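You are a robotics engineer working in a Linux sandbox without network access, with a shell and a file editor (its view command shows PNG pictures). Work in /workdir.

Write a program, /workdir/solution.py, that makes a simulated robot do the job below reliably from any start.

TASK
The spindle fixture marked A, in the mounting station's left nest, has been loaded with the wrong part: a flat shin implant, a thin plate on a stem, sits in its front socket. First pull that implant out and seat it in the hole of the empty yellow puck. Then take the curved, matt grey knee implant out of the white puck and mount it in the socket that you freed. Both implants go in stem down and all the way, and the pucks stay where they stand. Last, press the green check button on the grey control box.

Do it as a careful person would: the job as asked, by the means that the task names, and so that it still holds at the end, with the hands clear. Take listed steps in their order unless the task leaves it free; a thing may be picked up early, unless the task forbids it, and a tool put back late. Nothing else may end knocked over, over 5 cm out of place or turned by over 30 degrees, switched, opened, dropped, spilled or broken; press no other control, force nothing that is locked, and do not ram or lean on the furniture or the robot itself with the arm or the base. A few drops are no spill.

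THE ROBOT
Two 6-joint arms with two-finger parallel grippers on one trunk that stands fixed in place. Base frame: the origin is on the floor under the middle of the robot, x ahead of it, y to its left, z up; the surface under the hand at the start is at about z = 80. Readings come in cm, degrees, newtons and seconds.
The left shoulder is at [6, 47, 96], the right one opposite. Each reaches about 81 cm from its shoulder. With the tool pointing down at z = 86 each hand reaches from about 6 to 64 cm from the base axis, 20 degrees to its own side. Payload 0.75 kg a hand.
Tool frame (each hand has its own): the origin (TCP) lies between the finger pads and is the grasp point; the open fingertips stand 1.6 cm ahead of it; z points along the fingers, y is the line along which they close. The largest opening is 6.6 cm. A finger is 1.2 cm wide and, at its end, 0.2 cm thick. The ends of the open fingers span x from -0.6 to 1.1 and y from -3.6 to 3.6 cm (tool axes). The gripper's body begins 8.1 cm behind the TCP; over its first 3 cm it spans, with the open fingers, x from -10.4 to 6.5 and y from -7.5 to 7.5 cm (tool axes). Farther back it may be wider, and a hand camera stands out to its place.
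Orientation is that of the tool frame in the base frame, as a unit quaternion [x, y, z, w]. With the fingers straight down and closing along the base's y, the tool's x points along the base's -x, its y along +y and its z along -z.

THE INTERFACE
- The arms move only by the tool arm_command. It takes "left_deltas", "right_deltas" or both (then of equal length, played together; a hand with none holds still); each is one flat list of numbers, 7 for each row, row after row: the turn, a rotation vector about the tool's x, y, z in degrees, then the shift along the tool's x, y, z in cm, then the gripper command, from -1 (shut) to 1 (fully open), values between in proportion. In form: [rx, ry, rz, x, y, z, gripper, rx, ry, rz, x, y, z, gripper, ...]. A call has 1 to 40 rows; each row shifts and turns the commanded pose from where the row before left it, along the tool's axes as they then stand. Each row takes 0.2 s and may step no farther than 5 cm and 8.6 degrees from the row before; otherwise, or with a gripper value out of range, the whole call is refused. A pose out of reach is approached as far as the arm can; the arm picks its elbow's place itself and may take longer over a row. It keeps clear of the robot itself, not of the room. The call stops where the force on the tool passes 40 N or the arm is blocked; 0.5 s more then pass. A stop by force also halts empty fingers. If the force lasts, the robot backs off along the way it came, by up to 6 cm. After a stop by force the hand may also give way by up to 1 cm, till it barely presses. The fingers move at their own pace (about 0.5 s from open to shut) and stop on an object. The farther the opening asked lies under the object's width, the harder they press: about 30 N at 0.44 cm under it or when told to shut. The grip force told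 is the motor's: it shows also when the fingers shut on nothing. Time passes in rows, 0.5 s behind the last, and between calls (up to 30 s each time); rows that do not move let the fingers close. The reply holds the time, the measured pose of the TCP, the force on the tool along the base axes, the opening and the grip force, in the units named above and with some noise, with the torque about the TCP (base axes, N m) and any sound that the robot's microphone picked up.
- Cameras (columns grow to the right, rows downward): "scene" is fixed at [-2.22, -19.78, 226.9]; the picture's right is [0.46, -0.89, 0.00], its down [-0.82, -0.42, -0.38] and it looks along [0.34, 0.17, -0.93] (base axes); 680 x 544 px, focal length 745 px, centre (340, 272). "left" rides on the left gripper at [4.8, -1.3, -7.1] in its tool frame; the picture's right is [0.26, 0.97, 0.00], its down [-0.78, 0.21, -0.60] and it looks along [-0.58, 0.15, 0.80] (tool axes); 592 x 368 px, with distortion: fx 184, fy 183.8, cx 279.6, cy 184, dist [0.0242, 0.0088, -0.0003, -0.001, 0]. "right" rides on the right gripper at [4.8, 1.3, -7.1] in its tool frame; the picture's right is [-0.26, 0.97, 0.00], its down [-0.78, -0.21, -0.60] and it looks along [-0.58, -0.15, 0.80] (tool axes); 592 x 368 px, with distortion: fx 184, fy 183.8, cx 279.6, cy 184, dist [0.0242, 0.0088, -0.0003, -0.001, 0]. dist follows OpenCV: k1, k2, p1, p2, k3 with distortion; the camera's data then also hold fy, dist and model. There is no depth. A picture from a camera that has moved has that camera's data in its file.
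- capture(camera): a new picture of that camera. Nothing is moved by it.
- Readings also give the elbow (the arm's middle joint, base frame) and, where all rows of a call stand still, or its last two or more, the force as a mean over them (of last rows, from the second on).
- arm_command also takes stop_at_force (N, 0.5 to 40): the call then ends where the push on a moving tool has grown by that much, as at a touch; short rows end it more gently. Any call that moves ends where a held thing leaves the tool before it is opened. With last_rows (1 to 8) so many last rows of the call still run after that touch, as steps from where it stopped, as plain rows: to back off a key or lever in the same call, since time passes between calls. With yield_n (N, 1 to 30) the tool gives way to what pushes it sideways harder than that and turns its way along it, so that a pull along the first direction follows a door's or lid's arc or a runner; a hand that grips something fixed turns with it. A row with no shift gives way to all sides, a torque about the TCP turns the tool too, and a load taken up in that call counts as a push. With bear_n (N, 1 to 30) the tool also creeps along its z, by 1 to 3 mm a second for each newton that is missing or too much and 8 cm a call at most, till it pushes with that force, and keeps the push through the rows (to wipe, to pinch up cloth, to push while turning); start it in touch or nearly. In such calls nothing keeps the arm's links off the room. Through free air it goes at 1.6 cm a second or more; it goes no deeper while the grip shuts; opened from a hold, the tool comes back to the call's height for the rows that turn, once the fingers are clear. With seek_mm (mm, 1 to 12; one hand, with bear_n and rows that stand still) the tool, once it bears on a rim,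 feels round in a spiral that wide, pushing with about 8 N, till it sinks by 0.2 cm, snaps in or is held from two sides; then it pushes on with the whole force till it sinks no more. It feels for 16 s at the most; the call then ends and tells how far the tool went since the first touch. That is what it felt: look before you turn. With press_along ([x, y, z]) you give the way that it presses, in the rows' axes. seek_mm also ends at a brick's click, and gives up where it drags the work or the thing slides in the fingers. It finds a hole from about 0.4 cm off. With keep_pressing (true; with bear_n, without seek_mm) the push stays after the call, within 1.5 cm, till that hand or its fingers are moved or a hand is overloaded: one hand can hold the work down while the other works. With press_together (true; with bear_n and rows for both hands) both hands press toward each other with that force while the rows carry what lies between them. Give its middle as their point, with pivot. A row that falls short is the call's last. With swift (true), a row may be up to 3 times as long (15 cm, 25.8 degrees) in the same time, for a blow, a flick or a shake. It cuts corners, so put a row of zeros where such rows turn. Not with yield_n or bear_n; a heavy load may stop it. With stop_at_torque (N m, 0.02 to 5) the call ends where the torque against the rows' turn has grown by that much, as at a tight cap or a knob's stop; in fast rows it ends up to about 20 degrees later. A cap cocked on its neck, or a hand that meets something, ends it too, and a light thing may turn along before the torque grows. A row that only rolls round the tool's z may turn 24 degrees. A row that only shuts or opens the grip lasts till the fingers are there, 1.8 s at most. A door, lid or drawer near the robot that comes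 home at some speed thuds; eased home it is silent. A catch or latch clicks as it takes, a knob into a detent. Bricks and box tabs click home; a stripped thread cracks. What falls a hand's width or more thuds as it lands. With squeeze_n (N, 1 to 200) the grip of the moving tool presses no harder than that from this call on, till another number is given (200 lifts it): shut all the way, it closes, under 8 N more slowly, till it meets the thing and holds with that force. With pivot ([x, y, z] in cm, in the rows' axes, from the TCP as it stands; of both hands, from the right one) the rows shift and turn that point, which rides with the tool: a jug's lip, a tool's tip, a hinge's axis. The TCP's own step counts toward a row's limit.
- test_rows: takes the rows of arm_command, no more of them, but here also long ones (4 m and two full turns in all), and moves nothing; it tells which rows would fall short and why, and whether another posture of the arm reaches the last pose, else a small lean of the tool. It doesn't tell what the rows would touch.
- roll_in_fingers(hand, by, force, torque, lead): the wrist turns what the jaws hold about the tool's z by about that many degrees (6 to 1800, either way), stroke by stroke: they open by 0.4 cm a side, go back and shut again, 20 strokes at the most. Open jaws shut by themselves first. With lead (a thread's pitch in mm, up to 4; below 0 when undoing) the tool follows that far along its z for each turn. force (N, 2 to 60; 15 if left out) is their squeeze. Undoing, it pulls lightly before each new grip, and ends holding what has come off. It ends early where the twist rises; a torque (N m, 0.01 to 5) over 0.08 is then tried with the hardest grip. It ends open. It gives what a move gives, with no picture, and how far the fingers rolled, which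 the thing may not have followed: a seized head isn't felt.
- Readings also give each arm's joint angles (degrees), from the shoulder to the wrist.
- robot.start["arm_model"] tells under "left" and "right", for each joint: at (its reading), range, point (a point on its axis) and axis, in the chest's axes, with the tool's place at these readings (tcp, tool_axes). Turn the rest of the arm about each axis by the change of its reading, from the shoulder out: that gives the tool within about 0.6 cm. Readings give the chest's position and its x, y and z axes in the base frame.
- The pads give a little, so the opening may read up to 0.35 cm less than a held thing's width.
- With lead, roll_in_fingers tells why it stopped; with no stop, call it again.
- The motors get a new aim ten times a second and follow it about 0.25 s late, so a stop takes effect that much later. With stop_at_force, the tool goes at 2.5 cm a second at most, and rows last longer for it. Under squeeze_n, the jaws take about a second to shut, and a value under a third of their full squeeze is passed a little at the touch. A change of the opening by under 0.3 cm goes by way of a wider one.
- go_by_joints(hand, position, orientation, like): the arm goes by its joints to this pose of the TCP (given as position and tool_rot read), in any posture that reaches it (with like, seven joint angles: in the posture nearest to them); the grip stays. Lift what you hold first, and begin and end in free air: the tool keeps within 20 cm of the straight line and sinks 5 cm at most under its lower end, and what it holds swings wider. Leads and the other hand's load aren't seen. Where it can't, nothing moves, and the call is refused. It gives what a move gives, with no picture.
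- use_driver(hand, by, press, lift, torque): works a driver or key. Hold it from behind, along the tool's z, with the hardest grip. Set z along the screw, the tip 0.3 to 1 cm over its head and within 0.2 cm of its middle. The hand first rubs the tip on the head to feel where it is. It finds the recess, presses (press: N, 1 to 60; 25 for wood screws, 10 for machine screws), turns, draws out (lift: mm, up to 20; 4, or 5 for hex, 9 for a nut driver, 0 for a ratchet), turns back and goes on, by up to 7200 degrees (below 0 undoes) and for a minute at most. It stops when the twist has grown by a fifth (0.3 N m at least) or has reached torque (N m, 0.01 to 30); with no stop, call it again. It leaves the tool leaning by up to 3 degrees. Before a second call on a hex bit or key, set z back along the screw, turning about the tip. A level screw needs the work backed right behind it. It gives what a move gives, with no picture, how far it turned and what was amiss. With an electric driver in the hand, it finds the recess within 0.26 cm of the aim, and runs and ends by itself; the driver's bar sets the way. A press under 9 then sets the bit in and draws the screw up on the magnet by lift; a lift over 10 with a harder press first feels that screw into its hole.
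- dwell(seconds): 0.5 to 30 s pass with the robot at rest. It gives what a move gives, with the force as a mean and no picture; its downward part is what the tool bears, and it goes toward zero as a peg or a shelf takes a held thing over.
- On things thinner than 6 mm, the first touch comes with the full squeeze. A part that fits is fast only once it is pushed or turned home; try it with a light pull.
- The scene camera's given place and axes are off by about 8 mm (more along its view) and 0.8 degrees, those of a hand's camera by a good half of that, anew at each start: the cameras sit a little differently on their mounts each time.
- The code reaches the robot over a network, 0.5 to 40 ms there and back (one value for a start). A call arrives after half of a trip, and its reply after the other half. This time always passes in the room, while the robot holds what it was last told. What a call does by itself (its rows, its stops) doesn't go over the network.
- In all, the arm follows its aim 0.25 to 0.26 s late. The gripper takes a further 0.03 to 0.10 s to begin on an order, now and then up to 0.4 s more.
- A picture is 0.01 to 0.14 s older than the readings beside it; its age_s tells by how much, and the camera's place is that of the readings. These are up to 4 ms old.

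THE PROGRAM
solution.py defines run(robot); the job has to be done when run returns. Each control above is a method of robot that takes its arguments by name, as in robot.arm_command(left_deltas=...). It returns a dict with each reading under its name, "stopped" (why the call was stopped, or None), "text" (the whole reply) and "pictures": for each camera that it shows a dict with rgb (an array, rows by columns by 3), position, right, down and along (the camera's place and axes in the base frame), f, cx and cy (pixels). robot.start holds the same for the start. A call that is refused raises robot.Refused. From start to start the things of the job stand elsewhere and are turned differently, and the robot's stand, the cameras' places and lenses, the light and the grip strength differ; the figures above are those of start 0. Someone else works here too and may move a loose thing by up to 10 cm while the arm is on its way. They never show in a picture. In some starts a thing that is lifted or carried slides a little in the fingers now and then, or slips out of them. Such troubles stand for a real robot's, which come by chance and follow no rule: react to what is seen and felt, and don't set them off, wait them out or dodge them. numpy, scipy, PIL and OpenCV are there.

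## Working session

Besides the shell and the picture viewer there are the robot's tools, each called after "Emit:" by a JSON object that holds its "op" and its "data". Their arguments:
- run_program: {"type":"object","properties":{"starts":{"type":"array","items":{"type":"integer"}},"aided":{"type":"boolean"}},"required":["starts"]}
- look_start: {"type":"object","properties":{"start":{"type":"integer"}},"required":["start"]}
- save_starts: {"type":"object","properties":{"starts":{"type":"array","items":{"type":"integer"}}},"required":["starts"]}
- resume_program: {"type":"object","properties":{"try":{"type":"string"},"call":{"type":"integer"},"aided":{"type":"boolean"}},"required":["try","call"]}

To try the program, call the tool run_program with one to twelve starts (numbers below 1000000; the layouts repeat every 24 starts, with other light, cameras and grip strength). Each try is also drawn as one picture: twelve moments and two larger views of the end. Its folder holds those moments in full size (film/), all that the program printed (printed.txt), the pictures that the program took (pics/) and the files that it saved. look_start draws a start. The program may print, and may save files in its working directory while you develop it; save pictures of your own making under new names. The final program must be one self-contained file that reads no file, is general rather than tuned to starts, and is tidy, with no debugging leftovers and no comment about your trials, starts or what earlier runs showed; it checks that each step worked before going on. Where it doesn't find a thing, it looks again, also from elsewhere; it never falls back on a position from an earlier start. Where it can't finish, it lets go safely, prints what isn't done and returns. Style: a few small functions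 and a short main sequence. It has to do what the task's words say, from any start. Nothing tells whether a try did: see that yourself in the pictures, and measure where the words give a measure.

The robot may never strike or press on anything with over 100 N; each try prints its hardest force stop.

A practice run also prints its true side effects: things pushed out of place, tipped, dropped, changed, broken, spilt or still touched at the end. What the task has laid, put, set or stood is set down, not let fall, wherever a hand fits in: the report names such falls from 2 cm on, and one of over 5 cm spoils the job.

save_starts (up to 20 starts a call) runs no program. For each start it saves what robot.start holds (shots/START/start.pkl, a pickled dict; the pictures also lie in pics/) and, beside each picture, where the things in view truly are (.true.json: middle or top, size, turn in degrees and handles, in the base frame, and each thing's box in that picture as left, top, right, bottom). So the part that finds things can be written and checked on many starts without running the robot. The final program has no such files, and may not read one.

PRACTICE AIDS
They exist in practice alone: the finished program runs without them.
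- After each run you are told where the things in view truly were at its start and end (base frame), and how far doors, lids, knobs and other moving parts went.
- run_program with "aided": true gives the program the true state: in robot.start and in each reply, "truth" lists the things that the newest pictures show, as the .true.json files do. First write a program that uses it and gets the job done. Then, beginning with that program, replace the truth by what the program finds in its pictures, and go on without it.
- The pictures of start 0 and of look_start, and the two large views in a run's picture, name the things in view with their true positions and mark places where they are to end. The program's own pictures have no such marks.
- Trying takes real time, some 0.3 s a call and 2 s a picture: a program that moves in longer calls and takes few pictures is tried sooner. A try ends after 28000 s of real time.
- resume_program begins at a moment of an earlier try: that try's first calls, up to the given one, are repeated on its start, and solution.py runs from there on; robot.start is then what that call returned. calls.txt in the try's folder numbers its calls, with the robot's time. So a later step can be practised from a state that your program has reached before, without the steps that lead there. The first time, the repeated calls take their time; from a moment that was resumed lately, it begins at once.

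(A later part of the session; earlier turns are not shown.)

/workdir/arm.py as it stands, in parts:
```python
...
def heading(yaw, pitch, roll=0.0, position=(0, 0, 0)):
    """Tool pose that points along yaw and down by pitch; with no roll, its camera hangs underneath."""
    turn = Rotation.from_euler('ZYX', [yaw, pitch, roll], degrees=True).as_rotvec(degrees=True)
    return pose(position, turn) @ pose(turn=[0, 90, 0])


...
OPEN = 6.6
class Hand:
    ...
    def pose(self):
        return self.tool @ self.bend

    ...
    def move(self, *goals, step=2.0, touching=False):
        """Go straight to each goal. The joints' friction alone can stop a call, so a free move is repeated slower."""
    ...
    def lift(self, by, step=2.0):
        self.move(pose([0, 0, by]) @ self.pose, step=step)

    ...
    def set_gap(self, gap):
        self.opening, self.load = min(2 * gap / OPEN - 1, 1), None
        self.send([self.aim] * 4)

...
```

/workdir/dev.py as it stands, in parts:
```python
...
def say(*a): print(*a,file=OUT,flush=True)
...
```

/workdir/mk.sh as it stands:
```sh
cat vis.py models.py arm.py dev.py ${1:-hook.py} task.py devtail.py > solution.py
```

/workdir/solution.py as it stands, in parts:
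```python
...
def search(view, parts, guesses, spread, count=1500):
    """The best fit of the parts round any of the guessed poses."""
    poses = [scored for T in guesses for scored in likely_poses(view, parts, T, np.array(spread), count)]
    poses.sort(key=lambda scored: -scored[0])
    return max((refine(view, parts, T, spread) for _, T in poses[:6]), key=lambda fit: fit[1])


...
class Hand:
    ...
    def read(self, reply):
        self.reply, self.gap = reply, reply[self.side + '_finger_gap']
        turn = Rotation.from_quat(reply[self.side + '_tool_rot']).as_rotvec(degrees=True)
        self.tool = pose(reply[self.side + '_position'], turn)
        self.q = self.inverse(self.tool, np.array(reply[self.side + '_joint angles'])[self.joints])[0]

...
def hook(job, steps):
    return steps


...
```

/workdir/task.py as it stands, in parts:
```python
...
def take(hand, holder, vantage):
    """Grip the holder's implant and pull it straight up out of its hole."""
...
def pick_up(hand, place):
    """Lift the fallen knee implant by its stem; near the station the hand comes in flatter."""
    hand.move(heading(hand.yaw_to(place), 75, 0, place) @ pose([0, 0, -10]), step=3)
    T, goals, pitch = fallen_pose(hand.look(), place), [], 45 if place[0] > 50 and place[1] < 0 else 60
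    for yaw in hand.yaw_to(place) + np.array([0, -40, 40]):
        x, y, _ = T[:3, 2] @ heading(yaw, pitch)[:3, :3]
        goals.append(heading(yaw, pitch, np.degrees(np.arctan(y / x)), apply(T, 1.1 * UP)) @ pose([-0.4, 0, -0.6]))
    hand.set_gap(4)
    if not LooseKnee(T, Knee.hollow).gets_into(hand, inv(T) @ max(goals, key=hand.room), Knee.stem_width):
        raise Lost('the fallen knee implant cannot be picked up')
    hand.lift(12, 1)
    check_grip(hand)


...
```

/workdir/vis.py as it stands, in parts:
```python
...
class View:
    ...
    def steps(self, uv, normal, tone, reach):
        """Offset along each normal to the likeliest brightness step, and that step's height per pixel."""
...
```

Emit:
{"op": "run_program", "data": {"starts": [73], "aided": true}}

```text
start 73: the program ran to its end; ended at 162 s after 111 calls; force stops 0; side effects: none; picture: runs/057_start73/film.png
truly, at the start (base frame, cm): flat shin implant middle [69.4, -19.0, 105.6], turned -90.0 degrees; yellow puck socket top [40.5, -28.4, 82.0], turned -93.0 degrees; matt knee implant middle [44.0, -11.0, 85.9], turned -90.0 degrees; check button middle [61.7, 35.0, 86.8], slid to -0.0 (shut 0.0, open 0.5); carrier puck middle [40.5, -28.4, 82.3], turned -93.0 degrees; emergency stop button middle [62.7, 52.8, 88.7], slid to 0.0 (shut 0.0, open 0.9); nest selector switch middle [62.0, 46.5, 87.1], turned to -40.0 degrees (shut -40.0, open 40.0); turn button middle [61.7, 40.5, 86.8], slid to -0.0 (shut 0.0, open 0.5)
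truly, at the end (base frame, cm): flat shin implant middle [40.5, -28.4, 84.6], turned -113.0 degrees; yellow puck socket top [40.7, -28.5, 82.0], turned -93.0 degrees; matt knee implant middle [69.4, -19.0, 106.9], turned -75.0 degrees; check button middle [61.7, 35.0, 86.8], slid to -0.0 (shut 0.0, open 0.5); emergency stop button middle [62.7, 52.8, 88.7], slid to 0.0 (shut 0.0, open 0.9); nest selector switch middle [62.0, 46.5, 87.1], turned to -40.0 degrees (shut -40.0, open 40.0); turn button middle [61.7, 40.5, 86.8], slid to -0.0 (shut 0.0, open 0.5)
truly, parts that move: check button slides from 0 (shut) to 5 (open) mm: -0 at the start, -0 to 5 on the way, -0 at the end; emergency stop button slides from 0 (shut) to 9 (open) mm: 0 at the start, 0 to 0 on the way, 0 at the end; nest selector switch turns from -40 (shut) to 40 (open) degrees: -40 at the start, -40 to -40 on the way, -40 at the end; turn button slides from 0 (shut) to 5 (open) mm: -0 at the start, -0 to -0 on the way, -0 at the end; left turning nest turns from 0 (shut) to 360 (open) degrees: -0 at the start, -0 to -0 on the way, -0 at the end; right turning nest turns from 0 (shut) to 360 (open) degrees: 0 at the start, 0 to 0 on the way, 0 at the end; middle table drawer slides from 0 (shut) to 380 (open) mm: 0 at the start, 0 to 0 on the way, 0 at the end; hold-down plate slides from 0 (shut) to 80 (open) mm: -0 at the start, -0 to -0 on the way, -0 at the end
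```

```bash
cd /workdir && python - <<'E'
import glob,re,os
n=0;out=[]
for d in sorted(glob.glob('runs/*_start*')):
    k=int(d[5:8])
    if k<20: continue
    src=open(d+'/solution.py').read() if os.path.exists(d+'/solution.py') else ''
    m=re.search(r'def hook\(job, steps\):\n(.*)',src); hooked=bool(m) and 'return steps' not in m[1] and 'def hook(job, steps): return' not in src
    txt=open(d+'/dev.txt').read() if os.path.exists(d+'/dev.txt') else ''
    pr=open(d+'/printed.txt').read() if os.path.exists(d+'/printed.txt') else ''
    if hooked: txt=txt.split('RELEASED')[0].split('INDUCED')[0]; pr=''
    n+=1
    ev=[l.strip()[:110] for l in txt.split('\n') if 'left the tool' in l or 'thud' in l]+([pr.strip()[:70]] if 'slipped' in pr else [])
    if ev: out.append((d[5:],hooked,ev[:2]))
print(n)
for o in out: print(o)
E
```

```text
171
('021_start14', False, ["!! 155 arm_command ['heard: thud']"])
('044_start73', False, ['Stopped: the knee implant has slipped out of the fingers. Not done: mo'])
('045_start72', False, ["!! 71 arm_command ['stopped in row 8 (right hand): the held thing left the tool; the commanded pose is now the", 'Stopped: the knee implant has slipped out of the fingers. Not done: mo'])
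('049_start0', True, ["!! 28 arm_command ['heard: thud']"])
('049_start1', True, ["!! 26 arm_command ['heard: thud, thud']"])
('049_start11', True, ["!! 26 arm_command ['heard: thud, thud']"])
('049_start12', True, ["!! 26 arm_command ['heard: thud']"])
('049_start14', True, ["!! 26 arm_command ['heard: thud, thud']", "!! 27 arm_command ['heard: thud']"])
('049_start16', True, ["!! 28 arm_command ['heard: thud']"])
('049_start3', True, ["!! 26 arm_command ['heard: thud, thud']"])
('049_start4', True, ["!! 26 arm_command ['heard: thud']", "!! 27 arm_command ['heard: thud, thud, thud']"])
('049_start5', True, ["!! 28 arm_command ['heard: thud']"])
('050_start1', True, ["!! 26 arm_command ['heard: thud, thud, thud']"])
('050_start11', True, ["!! 26 arm_command ['heard: thud']"])
('050_start12', True, ["!! 26 arm_command ['heard: thud']"])
('050_start7', True, ["!! 28 arm_command ['heard: thud']"])
('055_start6', True, ["!! 76 arm_command ['heard: thud']"])
('056_start10', True, ["!! 71 arm_command ['heard: thud, thud, thud, thud']", "!! 72 arm_command ['heard: thud']"])
('056_start12', True, ["!! 75 arm_command ['heard: thud, thud']", "!! 76 arm_command ['heard: thud']"])
('056_start15', True, ["!! 71 arm_command ['heard: thud, thud']"])
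('056_start17', True, ["!! 71 arm_command ['heard: thud, thud, thud']"])
('056_start19', True, ["!! 71 arm_command ['heard: thud, thud']", "!! 72 arm_command ['heard: thud']"])
('056_start22', True, ["!! 73 arm_command ['heard: thud, thud']", "!! 74 arm_command ['heard: thud, thud, thud, thud']"])
('056_start5', True, ["!! 71 arm_command ['heard: thud, thud, thud']"])
('056_start8', True, ["!! 73 arm_command ['heard: thud']", "!! 74 arm_command ['heard: thud, thud, thud, thud']"])
```

```bash
cd /workdir && sed -i 's/apply(T, 1.1 \* UP)/apply(T, 1.9 * UP)/' task.py && cat > hook_low.py <<'E'
def hook(job, steps):
    """let the knee go in the lift over the white puck; the job then goes on"""
    rng=np.random.default_rng(int(abs(job.yellow.pose[1,3])*1000)); r=job.right
    def drop():
        take(r, job.white, heading(0, 55, 0, [-6, 0, 11.5])); k=rng.uniform(0,6)
        r.move(pose([rng.uniform(-1,1),rng.choice([-1,1])*rng.uniform(1,2),k])@r.pose); r.set_gap(OPEN); r.lift(12-k); say('RELEASED',k)
    return steps[:2]+[('drop',drop,r,job.white)]+steps[3:]
E
sh mk.sh hook_low.py; python -c "import solution"
```

```text
(no output)
```

Emit:
{"op": "run_program", "data": {"starts": [0,7,11,14,18,21], "aided": true}}

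```text
start 0: the program ran to its end; ended at 175 s after 121 calls; force stops 0; side effects: casting is still touched; picture: runs/058_start0/film.png
truly, at the start (base frame, cm): flat shin implant middle [69.4, -19.0, 105.6], turned -90.0 degrees; yellow puck socket top [42.9, -35.6, 82.0], turned 23.0 degrees; matt knee implant middle [44.0, -11.0, 85.9], turned -90.0 degrees; fixture A socket 1 top [69.5, -19.0, 103.0], turned -90.0 degrees; check button middle [61.7, 35.0, 86.8], slid to -0.0 (shut 0.0, open 0.5); carrier puck middle [42.9, -35.6, 82.3], turned 23.0 degrees; emergency stop button middle [62.7, 52.8, 88.7], slid to 0.0 (shut 0.0, open 0.9); nest selector switch middle [62.0, 46.5, 87.1], turned to -40.0 degrees (shut -40.0, open 40.0); turn button middle [61.7, 40.5, 86.8], slid to -0.0 (shut 0.0, open 0.5)
truly, at the end (base frame, cm): flat shin implant middle [43.0, -35.6, 84.6], turned -112.0 degrees; yellow puck socket top [43.1, -35.8, 82.0], turned 24.0 degrees; fixture A socket 1 top [69.5, -19.0, 103.0], turned -90.0 degrees; check button middle [61.7, 35.0, 86.8], slid to -0.0 (shut 0.0, open 0.5)
truly, parts that move: check button slides from 0 (shut) to 5 (open) mm: -0 at the start, -0 to -0 on the way, -0 at the end; emergency stop button slides from 0 (shut) to 9 (open) mm: 0 at the start, 0 to 0 on the way, 0 at the end; nest selector switch turns from -40 (shut) to 40 (open) degrees: -40 at the start, -40 to -40 on the way, -40 at the end; turn button slides from 0 (shut) to 5 (open) mm: -0 at the start, -0 to -0 on the way, -0 at the end; left turning nest turns from 0 (shut) to 360 (open) degrees: -0 at the start, -0 to -0 on the way, -0 at the end; right turning nest turns from 0 (shut) to 360 (open) degrees: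 0 at the start, 0 to 0 on the way, 0 at the end; hold-down plate slides from 0 (shut) to 80 (open) mm: -0 at the start, -0 to -0 on the way, -0 at the end; middle table drawer slides from 0 (shut) to 380 (open) mm: 0 at the start, 0 to 0 on the way, 0 at the end
Stopped: the knee implant has slipped out of the fingers and is not to be found on the table. Not done: mount the knee implant in the fixture; press the check button

start 7: the program ran to its end; ended at 279 s after 141 calls; force stops 0; side effects: casting on the floor; picture: runs/058_start7/film.png
truly, at the start (base frame, cm): flat shin implant middle [69.4, -19.0, 105.6], turned -90.0 degrees; yellow puck socket top [34.9, -28.9, 82.0], turned 142.0 degrees; matt knee implant middle [44.0, -11.0, 85.9], turned -90.0 degrees; check button middle [61.7, 35.0, 86.8], slid to -0.0 (shut 0.0, open 0.5); carrier puck middle [34.9, -28.9, 82.3], turned 142.0 degrees; emergency stop button middle [62.7, 52.8, 88.7], slid to 0.0 (shut 0.0, open 0.9); nest selector switch middle [62.0, 46.5, 87.1], turned to -40.0 degrees (shut -40.0, open 40.0); turn button middle [61.7, 40.5, 86.8], slid to -0.0 (shut 0.0, open 0.5)
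truly, at the end (base frame, cm): flat shin implant middle [34.9, -28.9, 84.6], turned -140.0 degrees; yellow puck socket top [35.0, -29.1, 82.0], turned 142.0 degrees; matt knee implant middle [13.3, -68.2, 3.0], turned -156.0 degrees; fixture A socket 1 top [69.5, -19.0, 103.0], turned -90.0 degrees; check button middle [61.7, 35.0, 86.8], slid to -0.0 (shut 0.0, open 0.5); carrier puck middle [35.0, -29.1, 82.3], turned 142.0 degrees; carrier puck middle [44.1, -11.0, 82.3], turned -90.0 degrees; middle table drawer middle [47.0, -24.3, 66.5], slid to 0.0 (shut 0.0, open 38.0)
truly, parts that move: check button slides from 0 (shut) to 5 (open) mm: -0 at the start, -0 to -0 on the way, -0 at the end; emergency stop button slides from 0 (shut) to 9 (open) mm: 0 at the start, 0 to 0 on the way, 0 at the end; nest selector switch turns from -40 (shut) to 40 (open) degrees: -40 at the start, -40 to -40 on the way, -40 at the end; turn button slides from 0 (shut) to 5 (open) mm: -0 at the start, -0 to -0 on the way, -0 at the end; left turning nest turns from 0 (shut) to 360 (open) degrees: -0 at the start, -0 to -0 on the way, 0 at the end; right turning nest turns from 0 (shut) to 360 (open) degrees: 0 at the start, 0 to 0 on the way, 0 at the end; middle table drawer slides from 0 (shut) to 380 (open) mm: 0 at the start, 0 to 0 on the way, 0 at the end; hold-down plate slides from 0 (shut) to 80 (open) mm: -0 at the start, -0 to -0 on the way, -0 at the end
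Stopped: the fallen knee implant is not to be seen. Not done: mount the knee implant in the fixture; press the check button

start 11: the program ran to its end; ended at 174 s after 121 calls; force stops 0; side effects: casting on the floor; picture: runs/058_start11/film.png
truly, at the start (base frame, cm): flat shin implant middle [69.4, -14.0, 105.6], turned -90.0 degrees; yellow puck socket top [41.5, -29.9, 82.0], turned 54.0 degrees; matt knee implant middle [44.0, -6.0, 85.9], turned -90.0 degrees; fixture A socket 1 top [69.5, -14.0, 103.0], turned -90.0 degrees; check button middle [61.7, 40.0, 86.8], slid to -0.0 (shut 0.0, open 0.5); carrier puck middle [41.5, -29.9, 82.3], turned 54.0 degrees; turn button middle [61.7, 45.5, 86.8], slid to -0.0 (shut 0.0, open 0.5); nest selector switch middle [62.0, 51.5, 87.1], turned to -40.0 degrees (shut -40.0, open 40.0); emergency stop button middle [62.7, 57.8, 88.7], slid to 0.0 (shut 0.0, open 0.9)
truly, at the end (base frame, cm): flat shin implant middle [41.6, -29.8, 84.6], turned -116.0 degrees; yellow puck socket top [41.7, -30.0, 82.0], turned 54.0 degrees; matt knee implant middle [10.5, -92.4, 3.5], turned 11.0 degrees; fixture A socket 1 top [69.5, -14.0, 103.0], turned -90.0 degrees; check button middle [61.7, 40.0, 86.8], slid to -0.0 (shut 0.0, open 0.5)
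truly, parts that move: check button slides from 0 (shut) to 5 (open) mm: -0 at the start, -0 to -0 on the way, -0 at the end; turn button slides from 0 (shut) to 5 (open) mm: -0 at the start, -0 to -0 on the way, -0 at the end; nest selector switch turns from -40 (shut) to 40 (open) degrees: -40 at the start, -40 to -40 on the way, -40 at the end; emergency stop button slides from 0 (shut) to 9 (open) mm: 0 at the start, 0 to 0 on the way, 0 at the end; left turning nest turns from 0 (shut) to 360 (open) degrees: -0 at the start, -0 to -0 on the way, 0 at the end; right turning nest turns from 0 (shut) to 360 (open) degrees: 0 at the start, 0 to 0 on the way, 0 at the end; middle table drawer slides from 0 (shut) to 380 (open) mm: 0 at the start, 0 to 0 on the way, 0 at the end; hold-down plate slides from 0 (shut) to 80 (open) mm: -0 at the start, -0 to -0 on the way, -0 at the end
Stopped: the knee implant has slipped out of the fingers and is not to be found on the table. Not done: mount the knee implant in the fixture; press the check button

start 14: the program ran to its end; ended at 266 s after 133 calls; force stops 0; side effects: none; picture: runs/058_start14/film.png
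truly, at the start (base frame, cm): flat shin implant middle [74.4, -24.0, 105.6], turned -90.0 degrees; yellow puck socket top [41.9, -40.0, 82.0], turned -118.0 degrees; matt knee implant middle [49.0, -16.0, 85.9], turned -90.0 degrees; fixture A socket 1 top [74.5, -24.0, 103.0], turned -90.0 degrees; check button middle [66.7, 30.0, 86.8], slid to -0.0 (shut 0.0, open 0.5); carrier puck middle [41.9, -40.0, 82.3], turned -118.0 degrees
truly, at the end (base frame, cm): flat shin implant middle [42.1, -40.2, 84.6], turned -121.0 degrees; yellow puck socket top [42.2, -40.3, 82.0], turned -118.0 degrees; matt knee implant middle [51.0, -28.3, 82.2], turned -165.0 degrees; fixture A socket 1 top [74.5, -24.0, 103.0], turned -90.0 degrees; check button middle [66.7, 30.0, 86.8], slid to -0.0 (shut 0.0, open 0.5); carrier puck middle [42.2, -40.3, 82.3], turned -118.0 degrees; carrier puck middle [49.0, -16.0, 82.3], turned -90.0 degrees; catch tray middle [65.5, -25.0, 80.7], turned -90.0 degrees; middle table drawer middle [52.0, -29.3, 66.5], slid to 0.0 (shut 0.0, open 38.0); left turning nest middle [80.0, -24.0, 95.9], turned to -0.0 degrees (shut 0.0, open 360.0); catch tray middle [65.5, -57.0, 80.7], turned -90.0 degrees; spindle fixture middle [80.0, -24.0, 119.0], turned -90.0 degrees; right turning nest middle [80.0, -56.0, 95.9], turned to 0.0 degrees (shut 0.0, open 360.0)
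truly, parts that move: check button slides from 0 (shut) to 5 (open) mm: -0 at the start, -0 to -0 on the way, -0 at the end; left turning nest turns from 0 (shut) to 360 (open) degrees: -0 at the start, -0 to -0 on the way, -0 at the end; right turning nest turns from 0 (shut) to 360 (open) degrees: 0 at the start, 0 to 0 on the way, 0 at the end; middle table drawer slides from 0 (shut) to 380 (open) mm: 0 at the start, 0 to 0 on the way, 0 at the end; hold-down plate slides from 0 (shut) to 80 (open) mm: -0 at the start, -0 to -0 on the way, -0 at the end; main switch turns from 0 (shut) to 90 (open) degrees: 90 at the start, 90 to 90 on the way, 90 at the end; left table drawer slides from 0 (shut) to 380 (open) mm: 0 at the start, 0 to 0 on the way, 0 at the end
Stopped: the fallen knee implant is not to be seen. Not done: mount the knee implant in the fixture; press the check button

start 18: the program ran to its end; ended at 173 s after 122 calls; force stops 0; side effects: casting on the floor; picture: runs/058_start18/film.png
truly, at the start (base frame, cm): flat shin implant middle [69.4, -14.0, 105.6], turned -90.0 degrees; yellow puck socket top [37.0, -26.7, 82.0], turned 56.0 degrees; matt knee implant middle [44.0, -6.0, 85.9], turned -90.0 degrees; fixture A socket 1 top [69.5, -14.0, 103.0], turned -90.0 degrees; check button middle [61.7, 40.0, 86.8], slid to -0.0 (shut 0.0, open 0.5); carrier puck middle [37.0, -26.7, 82.3], turned 56.0 degrees; turn button middle [61.7, 45.5, 86.8], slid to -0.0 (shut 0.0, open 0.5); nest selector switch middle [62.0, 51.5, 87.1], turned to -40.0 degrees (shut -40.0, open 40.0); emergency stop button middle [62.7, 57.8, 88.7], slid to 0.0 (shut 0.0, open 0.9)
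truly, at the end (base frame, cm): flat shin implant middle [37.0, -27.0, 84.6], turned -122.0 degrees; yellow puck socket top [37.1, -27.1, 82.0], turned 56.0 degrees; matt knee implant middle [26.1, 11.4, 3.9], turned 10.0 degrees; fixture A socket 1 top [69.5, -14.0, 103.0], turned -90.0 degrees; check button middle [61.7, 40.0, 86.8], slid to -0.0 (shut 0.0, open 0.5)
truly, parts that move: check button slides from 0 (shut) to 5 (open) mm: -0 at the start, -0 to -0 on the way, -0 at the end; turn button slides from 0 (shut) to 5 (open) mm: -0 at the start, -0 to -0 on the way, -0 at the end; nest selector switch turns from -40 (shut) to 40 (open) degrees: -40 at the start, -40 to -40 on the way, -40 at the end; emergency stop button slides from 0 (shut) to 9 (open) mm: 0 at the start, 0 to 0 on the way, 0 at the end; left turning nest turns from 0 (shut) to 360 (open) degrees: -0 at the start, -0 to -0 on the way, 0 at the end; right turning nest turns from 0 (shut) to 360 (open) degrees: 0 at the start, 0 to 0 on the way, 0 at the end; hold-down plate slides from 0 (shut) to 80 (open) mm: -0 at the start, -0 to -0 on the way, -0 at the end; middle table drawer slides from 0 (shut) to 380 (open) mm: 0 at the start, 0 to 0 on the way, 0 at the end
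Stopped: the knee implant has slipped out of the fingers and is not to be found on the table. Not done: mount the knee implant in the fixture; press the check button

start 21: the program ran to its end; ended at 170 s after 121 calls; force stops 0; side effects: casting on the floor; picture: runs/058_start21/film.png
truly, at the start (base frame, cm): flat shin implant middle [69.4, -24.0, 105.6], turned -90.0 degrees; yellow puck socket top [42.9, -28.9, 82.0], turned -139.0 degrees; matt knee implant middle [44.0, -16.0, 85.9], turned -90.0 degrees; fixture A socket 1 top [69.5, -24.0, 103.0], turned -90.0 degrees; check button middle [61.7, 30.0, 86.8], slid to -0.0 (shut 0.0, open 0.5); carrier puck middle [42.9, -28.9, 82.3], turned -139.0 degrees; emergency stop button middle [62.7, 47.8, 88.7], slid to 0.0 (shut 0.0, open 0.9); nest selector switch middle [62.0, 41.5, 87.1], turned to -40.0 degrees (shut -40.0, open 40.0); turn button middle [61.7, 35.5, 86.8], slid to -0.0 (shut 0.0, open 0.5)
truly, at the end (base frame, cm): flat shin implant middle [43.0, -28.9, 84.6], turned -101.0 degrees; yellow puck socket top [43.1, -29.0, 82.0], turned -139.0 degrees; matt knee implant middle [24.7, -54.6, 3.7], turned -82.0 degrees; fixture A socket 1 top [69.5, -24.0, 103.0], turned -90.0 degrees; check button middle [61.7, 30.0, 86.8], slid to -0.0 (shut 0.0, open 0.5)
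truly, parts that move: check button slides from 0 (shut) to 5 (open) mm: -0 at the start, -0 to -0 on the way, -0 at the end; emergency stop button slides from 0 (shut) to 9 (open) mm: 0 at the start, 0 to 0 on the way, 0 at the end; nest selector switch turns from -40 (shut) to 40 (open) degrees: -40 at the start, -40 to -40 on the way, -40 at the end; turn button slides from 0 (shut) to 5 (open) mm: -0 at the start, -0 to -0 on the way, -0 at the end; left turning nest turns from 0 (shut) to 360 (open) degrees: -0 at the start, -0 to -0 on the way, -0 at the end; right turning nest turns from 0 (shut) to 360 (open) degrees: 0 at the start, 0 to 0 on the way, 0 at the end; hold-down plate slides from 0 (shut) to 80 (open) mm: -0 at the start, -0 to -0 on the way, -0 at the end; middle table drawer slides from 0 (shut) to 380 (open) mm: 0 at the start, 0 to 0 on the way, 0 at the end
Stopped: the knee implant has slipped out of the fingers and is not to be found on the table. Not done: mount the knee implant in the fixture; press the check button
```

```bash
cd /workdir && ls -la *.py *.sh | head -80 && wc -l sol_final_v2.py solution.py && cat build.py
```

```text
-rw-r--r-- 1 agent agent  1320 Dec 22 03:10 an1.py
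-rw-r--r-- 1 agent agent  1300 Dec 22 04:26 an2.py
-rw-r--r-- 1 agent agent   954 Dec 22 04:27 an3.py
-rw-r--r-- 1 agent agent   355 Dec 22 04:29 an4.py
-rw-r--r-- 1 agent agent  1325 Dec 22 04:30 an5.py
-rw-r--r-- 1 agent agent   861 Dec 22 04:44 an6.py
-rw-r--r-- 1 agent agent  1374 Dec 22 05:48 an7.py
-rw-r--r-- 1 agent agent  1530 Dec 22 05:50 an8.py
-rw-r--r-- 1 agent agent   645 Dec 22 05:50 an9.py
-rw-r--r-- 1 agent agent 10584 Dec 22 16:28 arm.py
-rw-r--r-- 1 agent agent  8403 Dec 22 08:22 arm_v27.py
-rw-r--r-- 1 agent agent  9456 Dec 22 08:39 arm_v33.py
-rw-r--r-- 1 agent agent  9360 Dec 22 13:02 arm_v42.py
-rw-r--r-- 1 agent agent  9436 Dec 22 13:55 arm_v49.py
-rw-r--r-- 1 agent agent  9660 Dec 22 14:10 arm_v50.py
-rw-r--r-- 1 agent agent  9969 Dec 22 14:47 arm_v51.py
-rw-r--r-- 1 agent agent 10263 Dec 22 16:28 arm_v55.py
-rw-r--r-- 1 agent agent  3097 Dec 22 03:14 ba.py
-rw-r--r-- 1 agent agent   828 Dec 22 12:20 build.py
-rw-r--r-- 1 agent agent  2732 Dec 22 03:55 dbg.py
-rw-r--r-- 1 agent agent  1929 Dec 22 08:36 dev.py
-rw-r--r-- 1 agent agent  3058 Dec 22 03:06 devlib.py
-rw-r--r-- 1 agent agent    67 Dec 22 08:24 devtail.py
-rw-r--r-- 1 agent agent  1255 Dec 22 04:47 ev1.py
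-rw-r--r-- 1 agent agent  1452 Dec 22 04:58 ev2.py
-rw-r--r-- 1 agent agent   971 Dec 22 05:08 ev3.py
-rw-r--r-- 1 agent agent  3685 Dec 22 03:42 exp.py
-rw-r--r-- 1 agent agent  1425 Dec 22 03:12 geo0.py
-rw-r--r-- 1 agent agent  1468 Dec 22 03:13 geo1.py
-rw-r--r-- 1 agent agent  1043 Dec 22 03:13 geo2.py
-rw-r--r-- 1 agent agent  1888 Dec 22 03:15 geo3.py
-rw-r--r-- 1 agent agent  1528 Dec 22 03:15 geo4.py
-rw-r--r-- 1 agent agent  1505 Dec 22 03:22 geo5.py
-rw-r--r-- 1 agent agent  2073 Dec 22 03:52 geo6.py
-rw-r--r-- 1 agent agent  3114 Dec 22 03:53 geo7.py
-rw-r--r-- 1 agent agent  1011 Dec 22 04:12 geo8.py
-rw-r--r-- 1 agent agent    39 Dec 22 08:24 hook.py
-rw-r--r-- 1 agent agent   838 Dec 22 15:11 hook_drop.py
-rw-r--r-- 1 agent agent   571 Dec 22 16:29 hook_fall.py
-rw-r--r-- 1 agent agent   475 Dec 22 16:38 hook_low.py
-rw-r--r-- 1 agent agent   462 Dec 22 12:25 hook_moved.py
-rw-r--r-- 1 agent agent   845 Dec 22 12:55 hook_peck.py
-rw-r--r-- 1 agent agent  1186 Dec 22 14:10 hook_rec.py
-rw-r--r-- 1 agent agent   422 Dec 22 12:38 hook_slip.py
-rw-r--r-- 1 agent agent   506 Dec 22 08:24 hook_swing.py
-rw-r--r-- 1 agent agent   768 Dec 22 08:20 hv.py
-rw-r--r-- 1 agent agent   862 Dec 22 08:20 hv2.py
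-rw-r--r-- 1 agent agent   531 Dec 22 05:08 ik.py
-rw-r--r-- 1 agent agent  1073 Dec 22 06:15 ik2.py
-rw-r--r-- 1 agent agent   796 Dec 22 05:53 kback.py
-rw-r--r-- 1 agent agent   926 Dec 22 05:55 kev.py
-rw-r--r-- 1 agent agent   938 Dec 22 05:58 kev2.py
-rw-r--r-- 1 agent agent  3070 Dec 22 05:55 kfit.py
-rw-r--r-- 1 agent agent  1012 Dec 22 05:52 kseq.py
-rw-r--r-- 1 agent agent   821 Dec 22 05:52 kview.py
-rw-r--r-- 1 agent agent    82 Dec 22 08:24 mk.sh
-rw-r--r-- 1 agent agent  4629 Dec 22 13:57 models.py
-rw-r--r-- 1 agent agent  3705 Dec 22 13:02 models_v42.py
-rw-r--r-- 1 agent agent  3826 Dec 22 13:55 models_v49.py
-rw-r--r-- 1 agent agent  2638 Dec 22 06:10 pfit.py
-rw-r--r-- 1 agent agent  1763 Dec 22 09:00 rep.py
-rw-r--r-- 1 agent agent  2489 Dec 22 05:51 seq.py
-rw-r--r-- 1 agent agent  1043 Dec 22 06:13 sev.py
-rw-r--r-- 1 agent agent   763 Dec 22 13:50 shell.py
-rw-r--r-- 1 agent agent 46357 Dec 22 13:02 sol_before_tidy.py
-rw-r--r-- 1 agent agent 46056 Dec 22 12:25 sol_final_v1.py
-rw-r--r-- 1 agent agent 46849 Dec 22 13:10 sol_final_v2.py
-rw-r--r-- 1 agent agent 57100 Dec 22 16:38 solution.py
-rw-r--r-- 1 agent agent  1488 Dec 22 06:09 sseq.py
-rw-r--r-- 1 agent agent   390 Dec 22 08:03 state_at.py
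-rw-r--r-- 1 agent agent   262 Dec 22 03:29 t1.py
-rw-r--r-- 1 agent agent   559 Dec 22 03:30 t2.py
-rw-r--r-- 1 agent agent   817 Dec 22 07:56 t28.py
-rw-r--r-- 1 agent agent  1548 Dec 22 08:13 t29.py
-rw-r--r-- 1 agent agent  1133 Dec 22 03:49 t3.py
-rw-r--r-- 1 agent agent   871 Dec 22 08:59 t30.py
-rw-r--r-- 1 agent agent   714 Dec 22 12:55 t31.py
-rw-r--r-- 1 agent agent   700 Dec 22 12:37 t32.py
-rw-r--r-- 1 agent agent  1005 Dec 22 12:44 t33.py
-rw-r--r-- 1 agent agent   992 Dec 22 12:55 t34.py
  1005 sol_final_v2.py
  1192 solution.py
  2197 total
import re
head='''"""Moves the shin implant from fixture A to the yellow puck, mounts the knee implant in its place and presses check.

Things are found by fitting the edges of solid models to pictures. The arms' readings are corrected from the hand's
pictures and their friction is made up for joint by joint. Lengths are in cm and angles in degrees.
"""
'''
src=''.join(open(f).read().rstrip('\n')+'\n\n\n' for f in ('vis.py','models.py','arm.py','task.py'))
src=''.join(l for l in src.splitlines(True) if not l.rstrip().endswith('#D'))
src=re.sub(r'\n{4,}','\n\n\n',src).rstrip('\n')+'\n'
open('solution.py','w').write(head+src)
for w in ('say(','note(','state(','LOG','CTRL','hook','Spy','truth','open(','redo('):
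    if w in src: print('LEFT',w)
print(len(src.splitlines()),'lines; longest',max(map(len,src.splitlines())))
```

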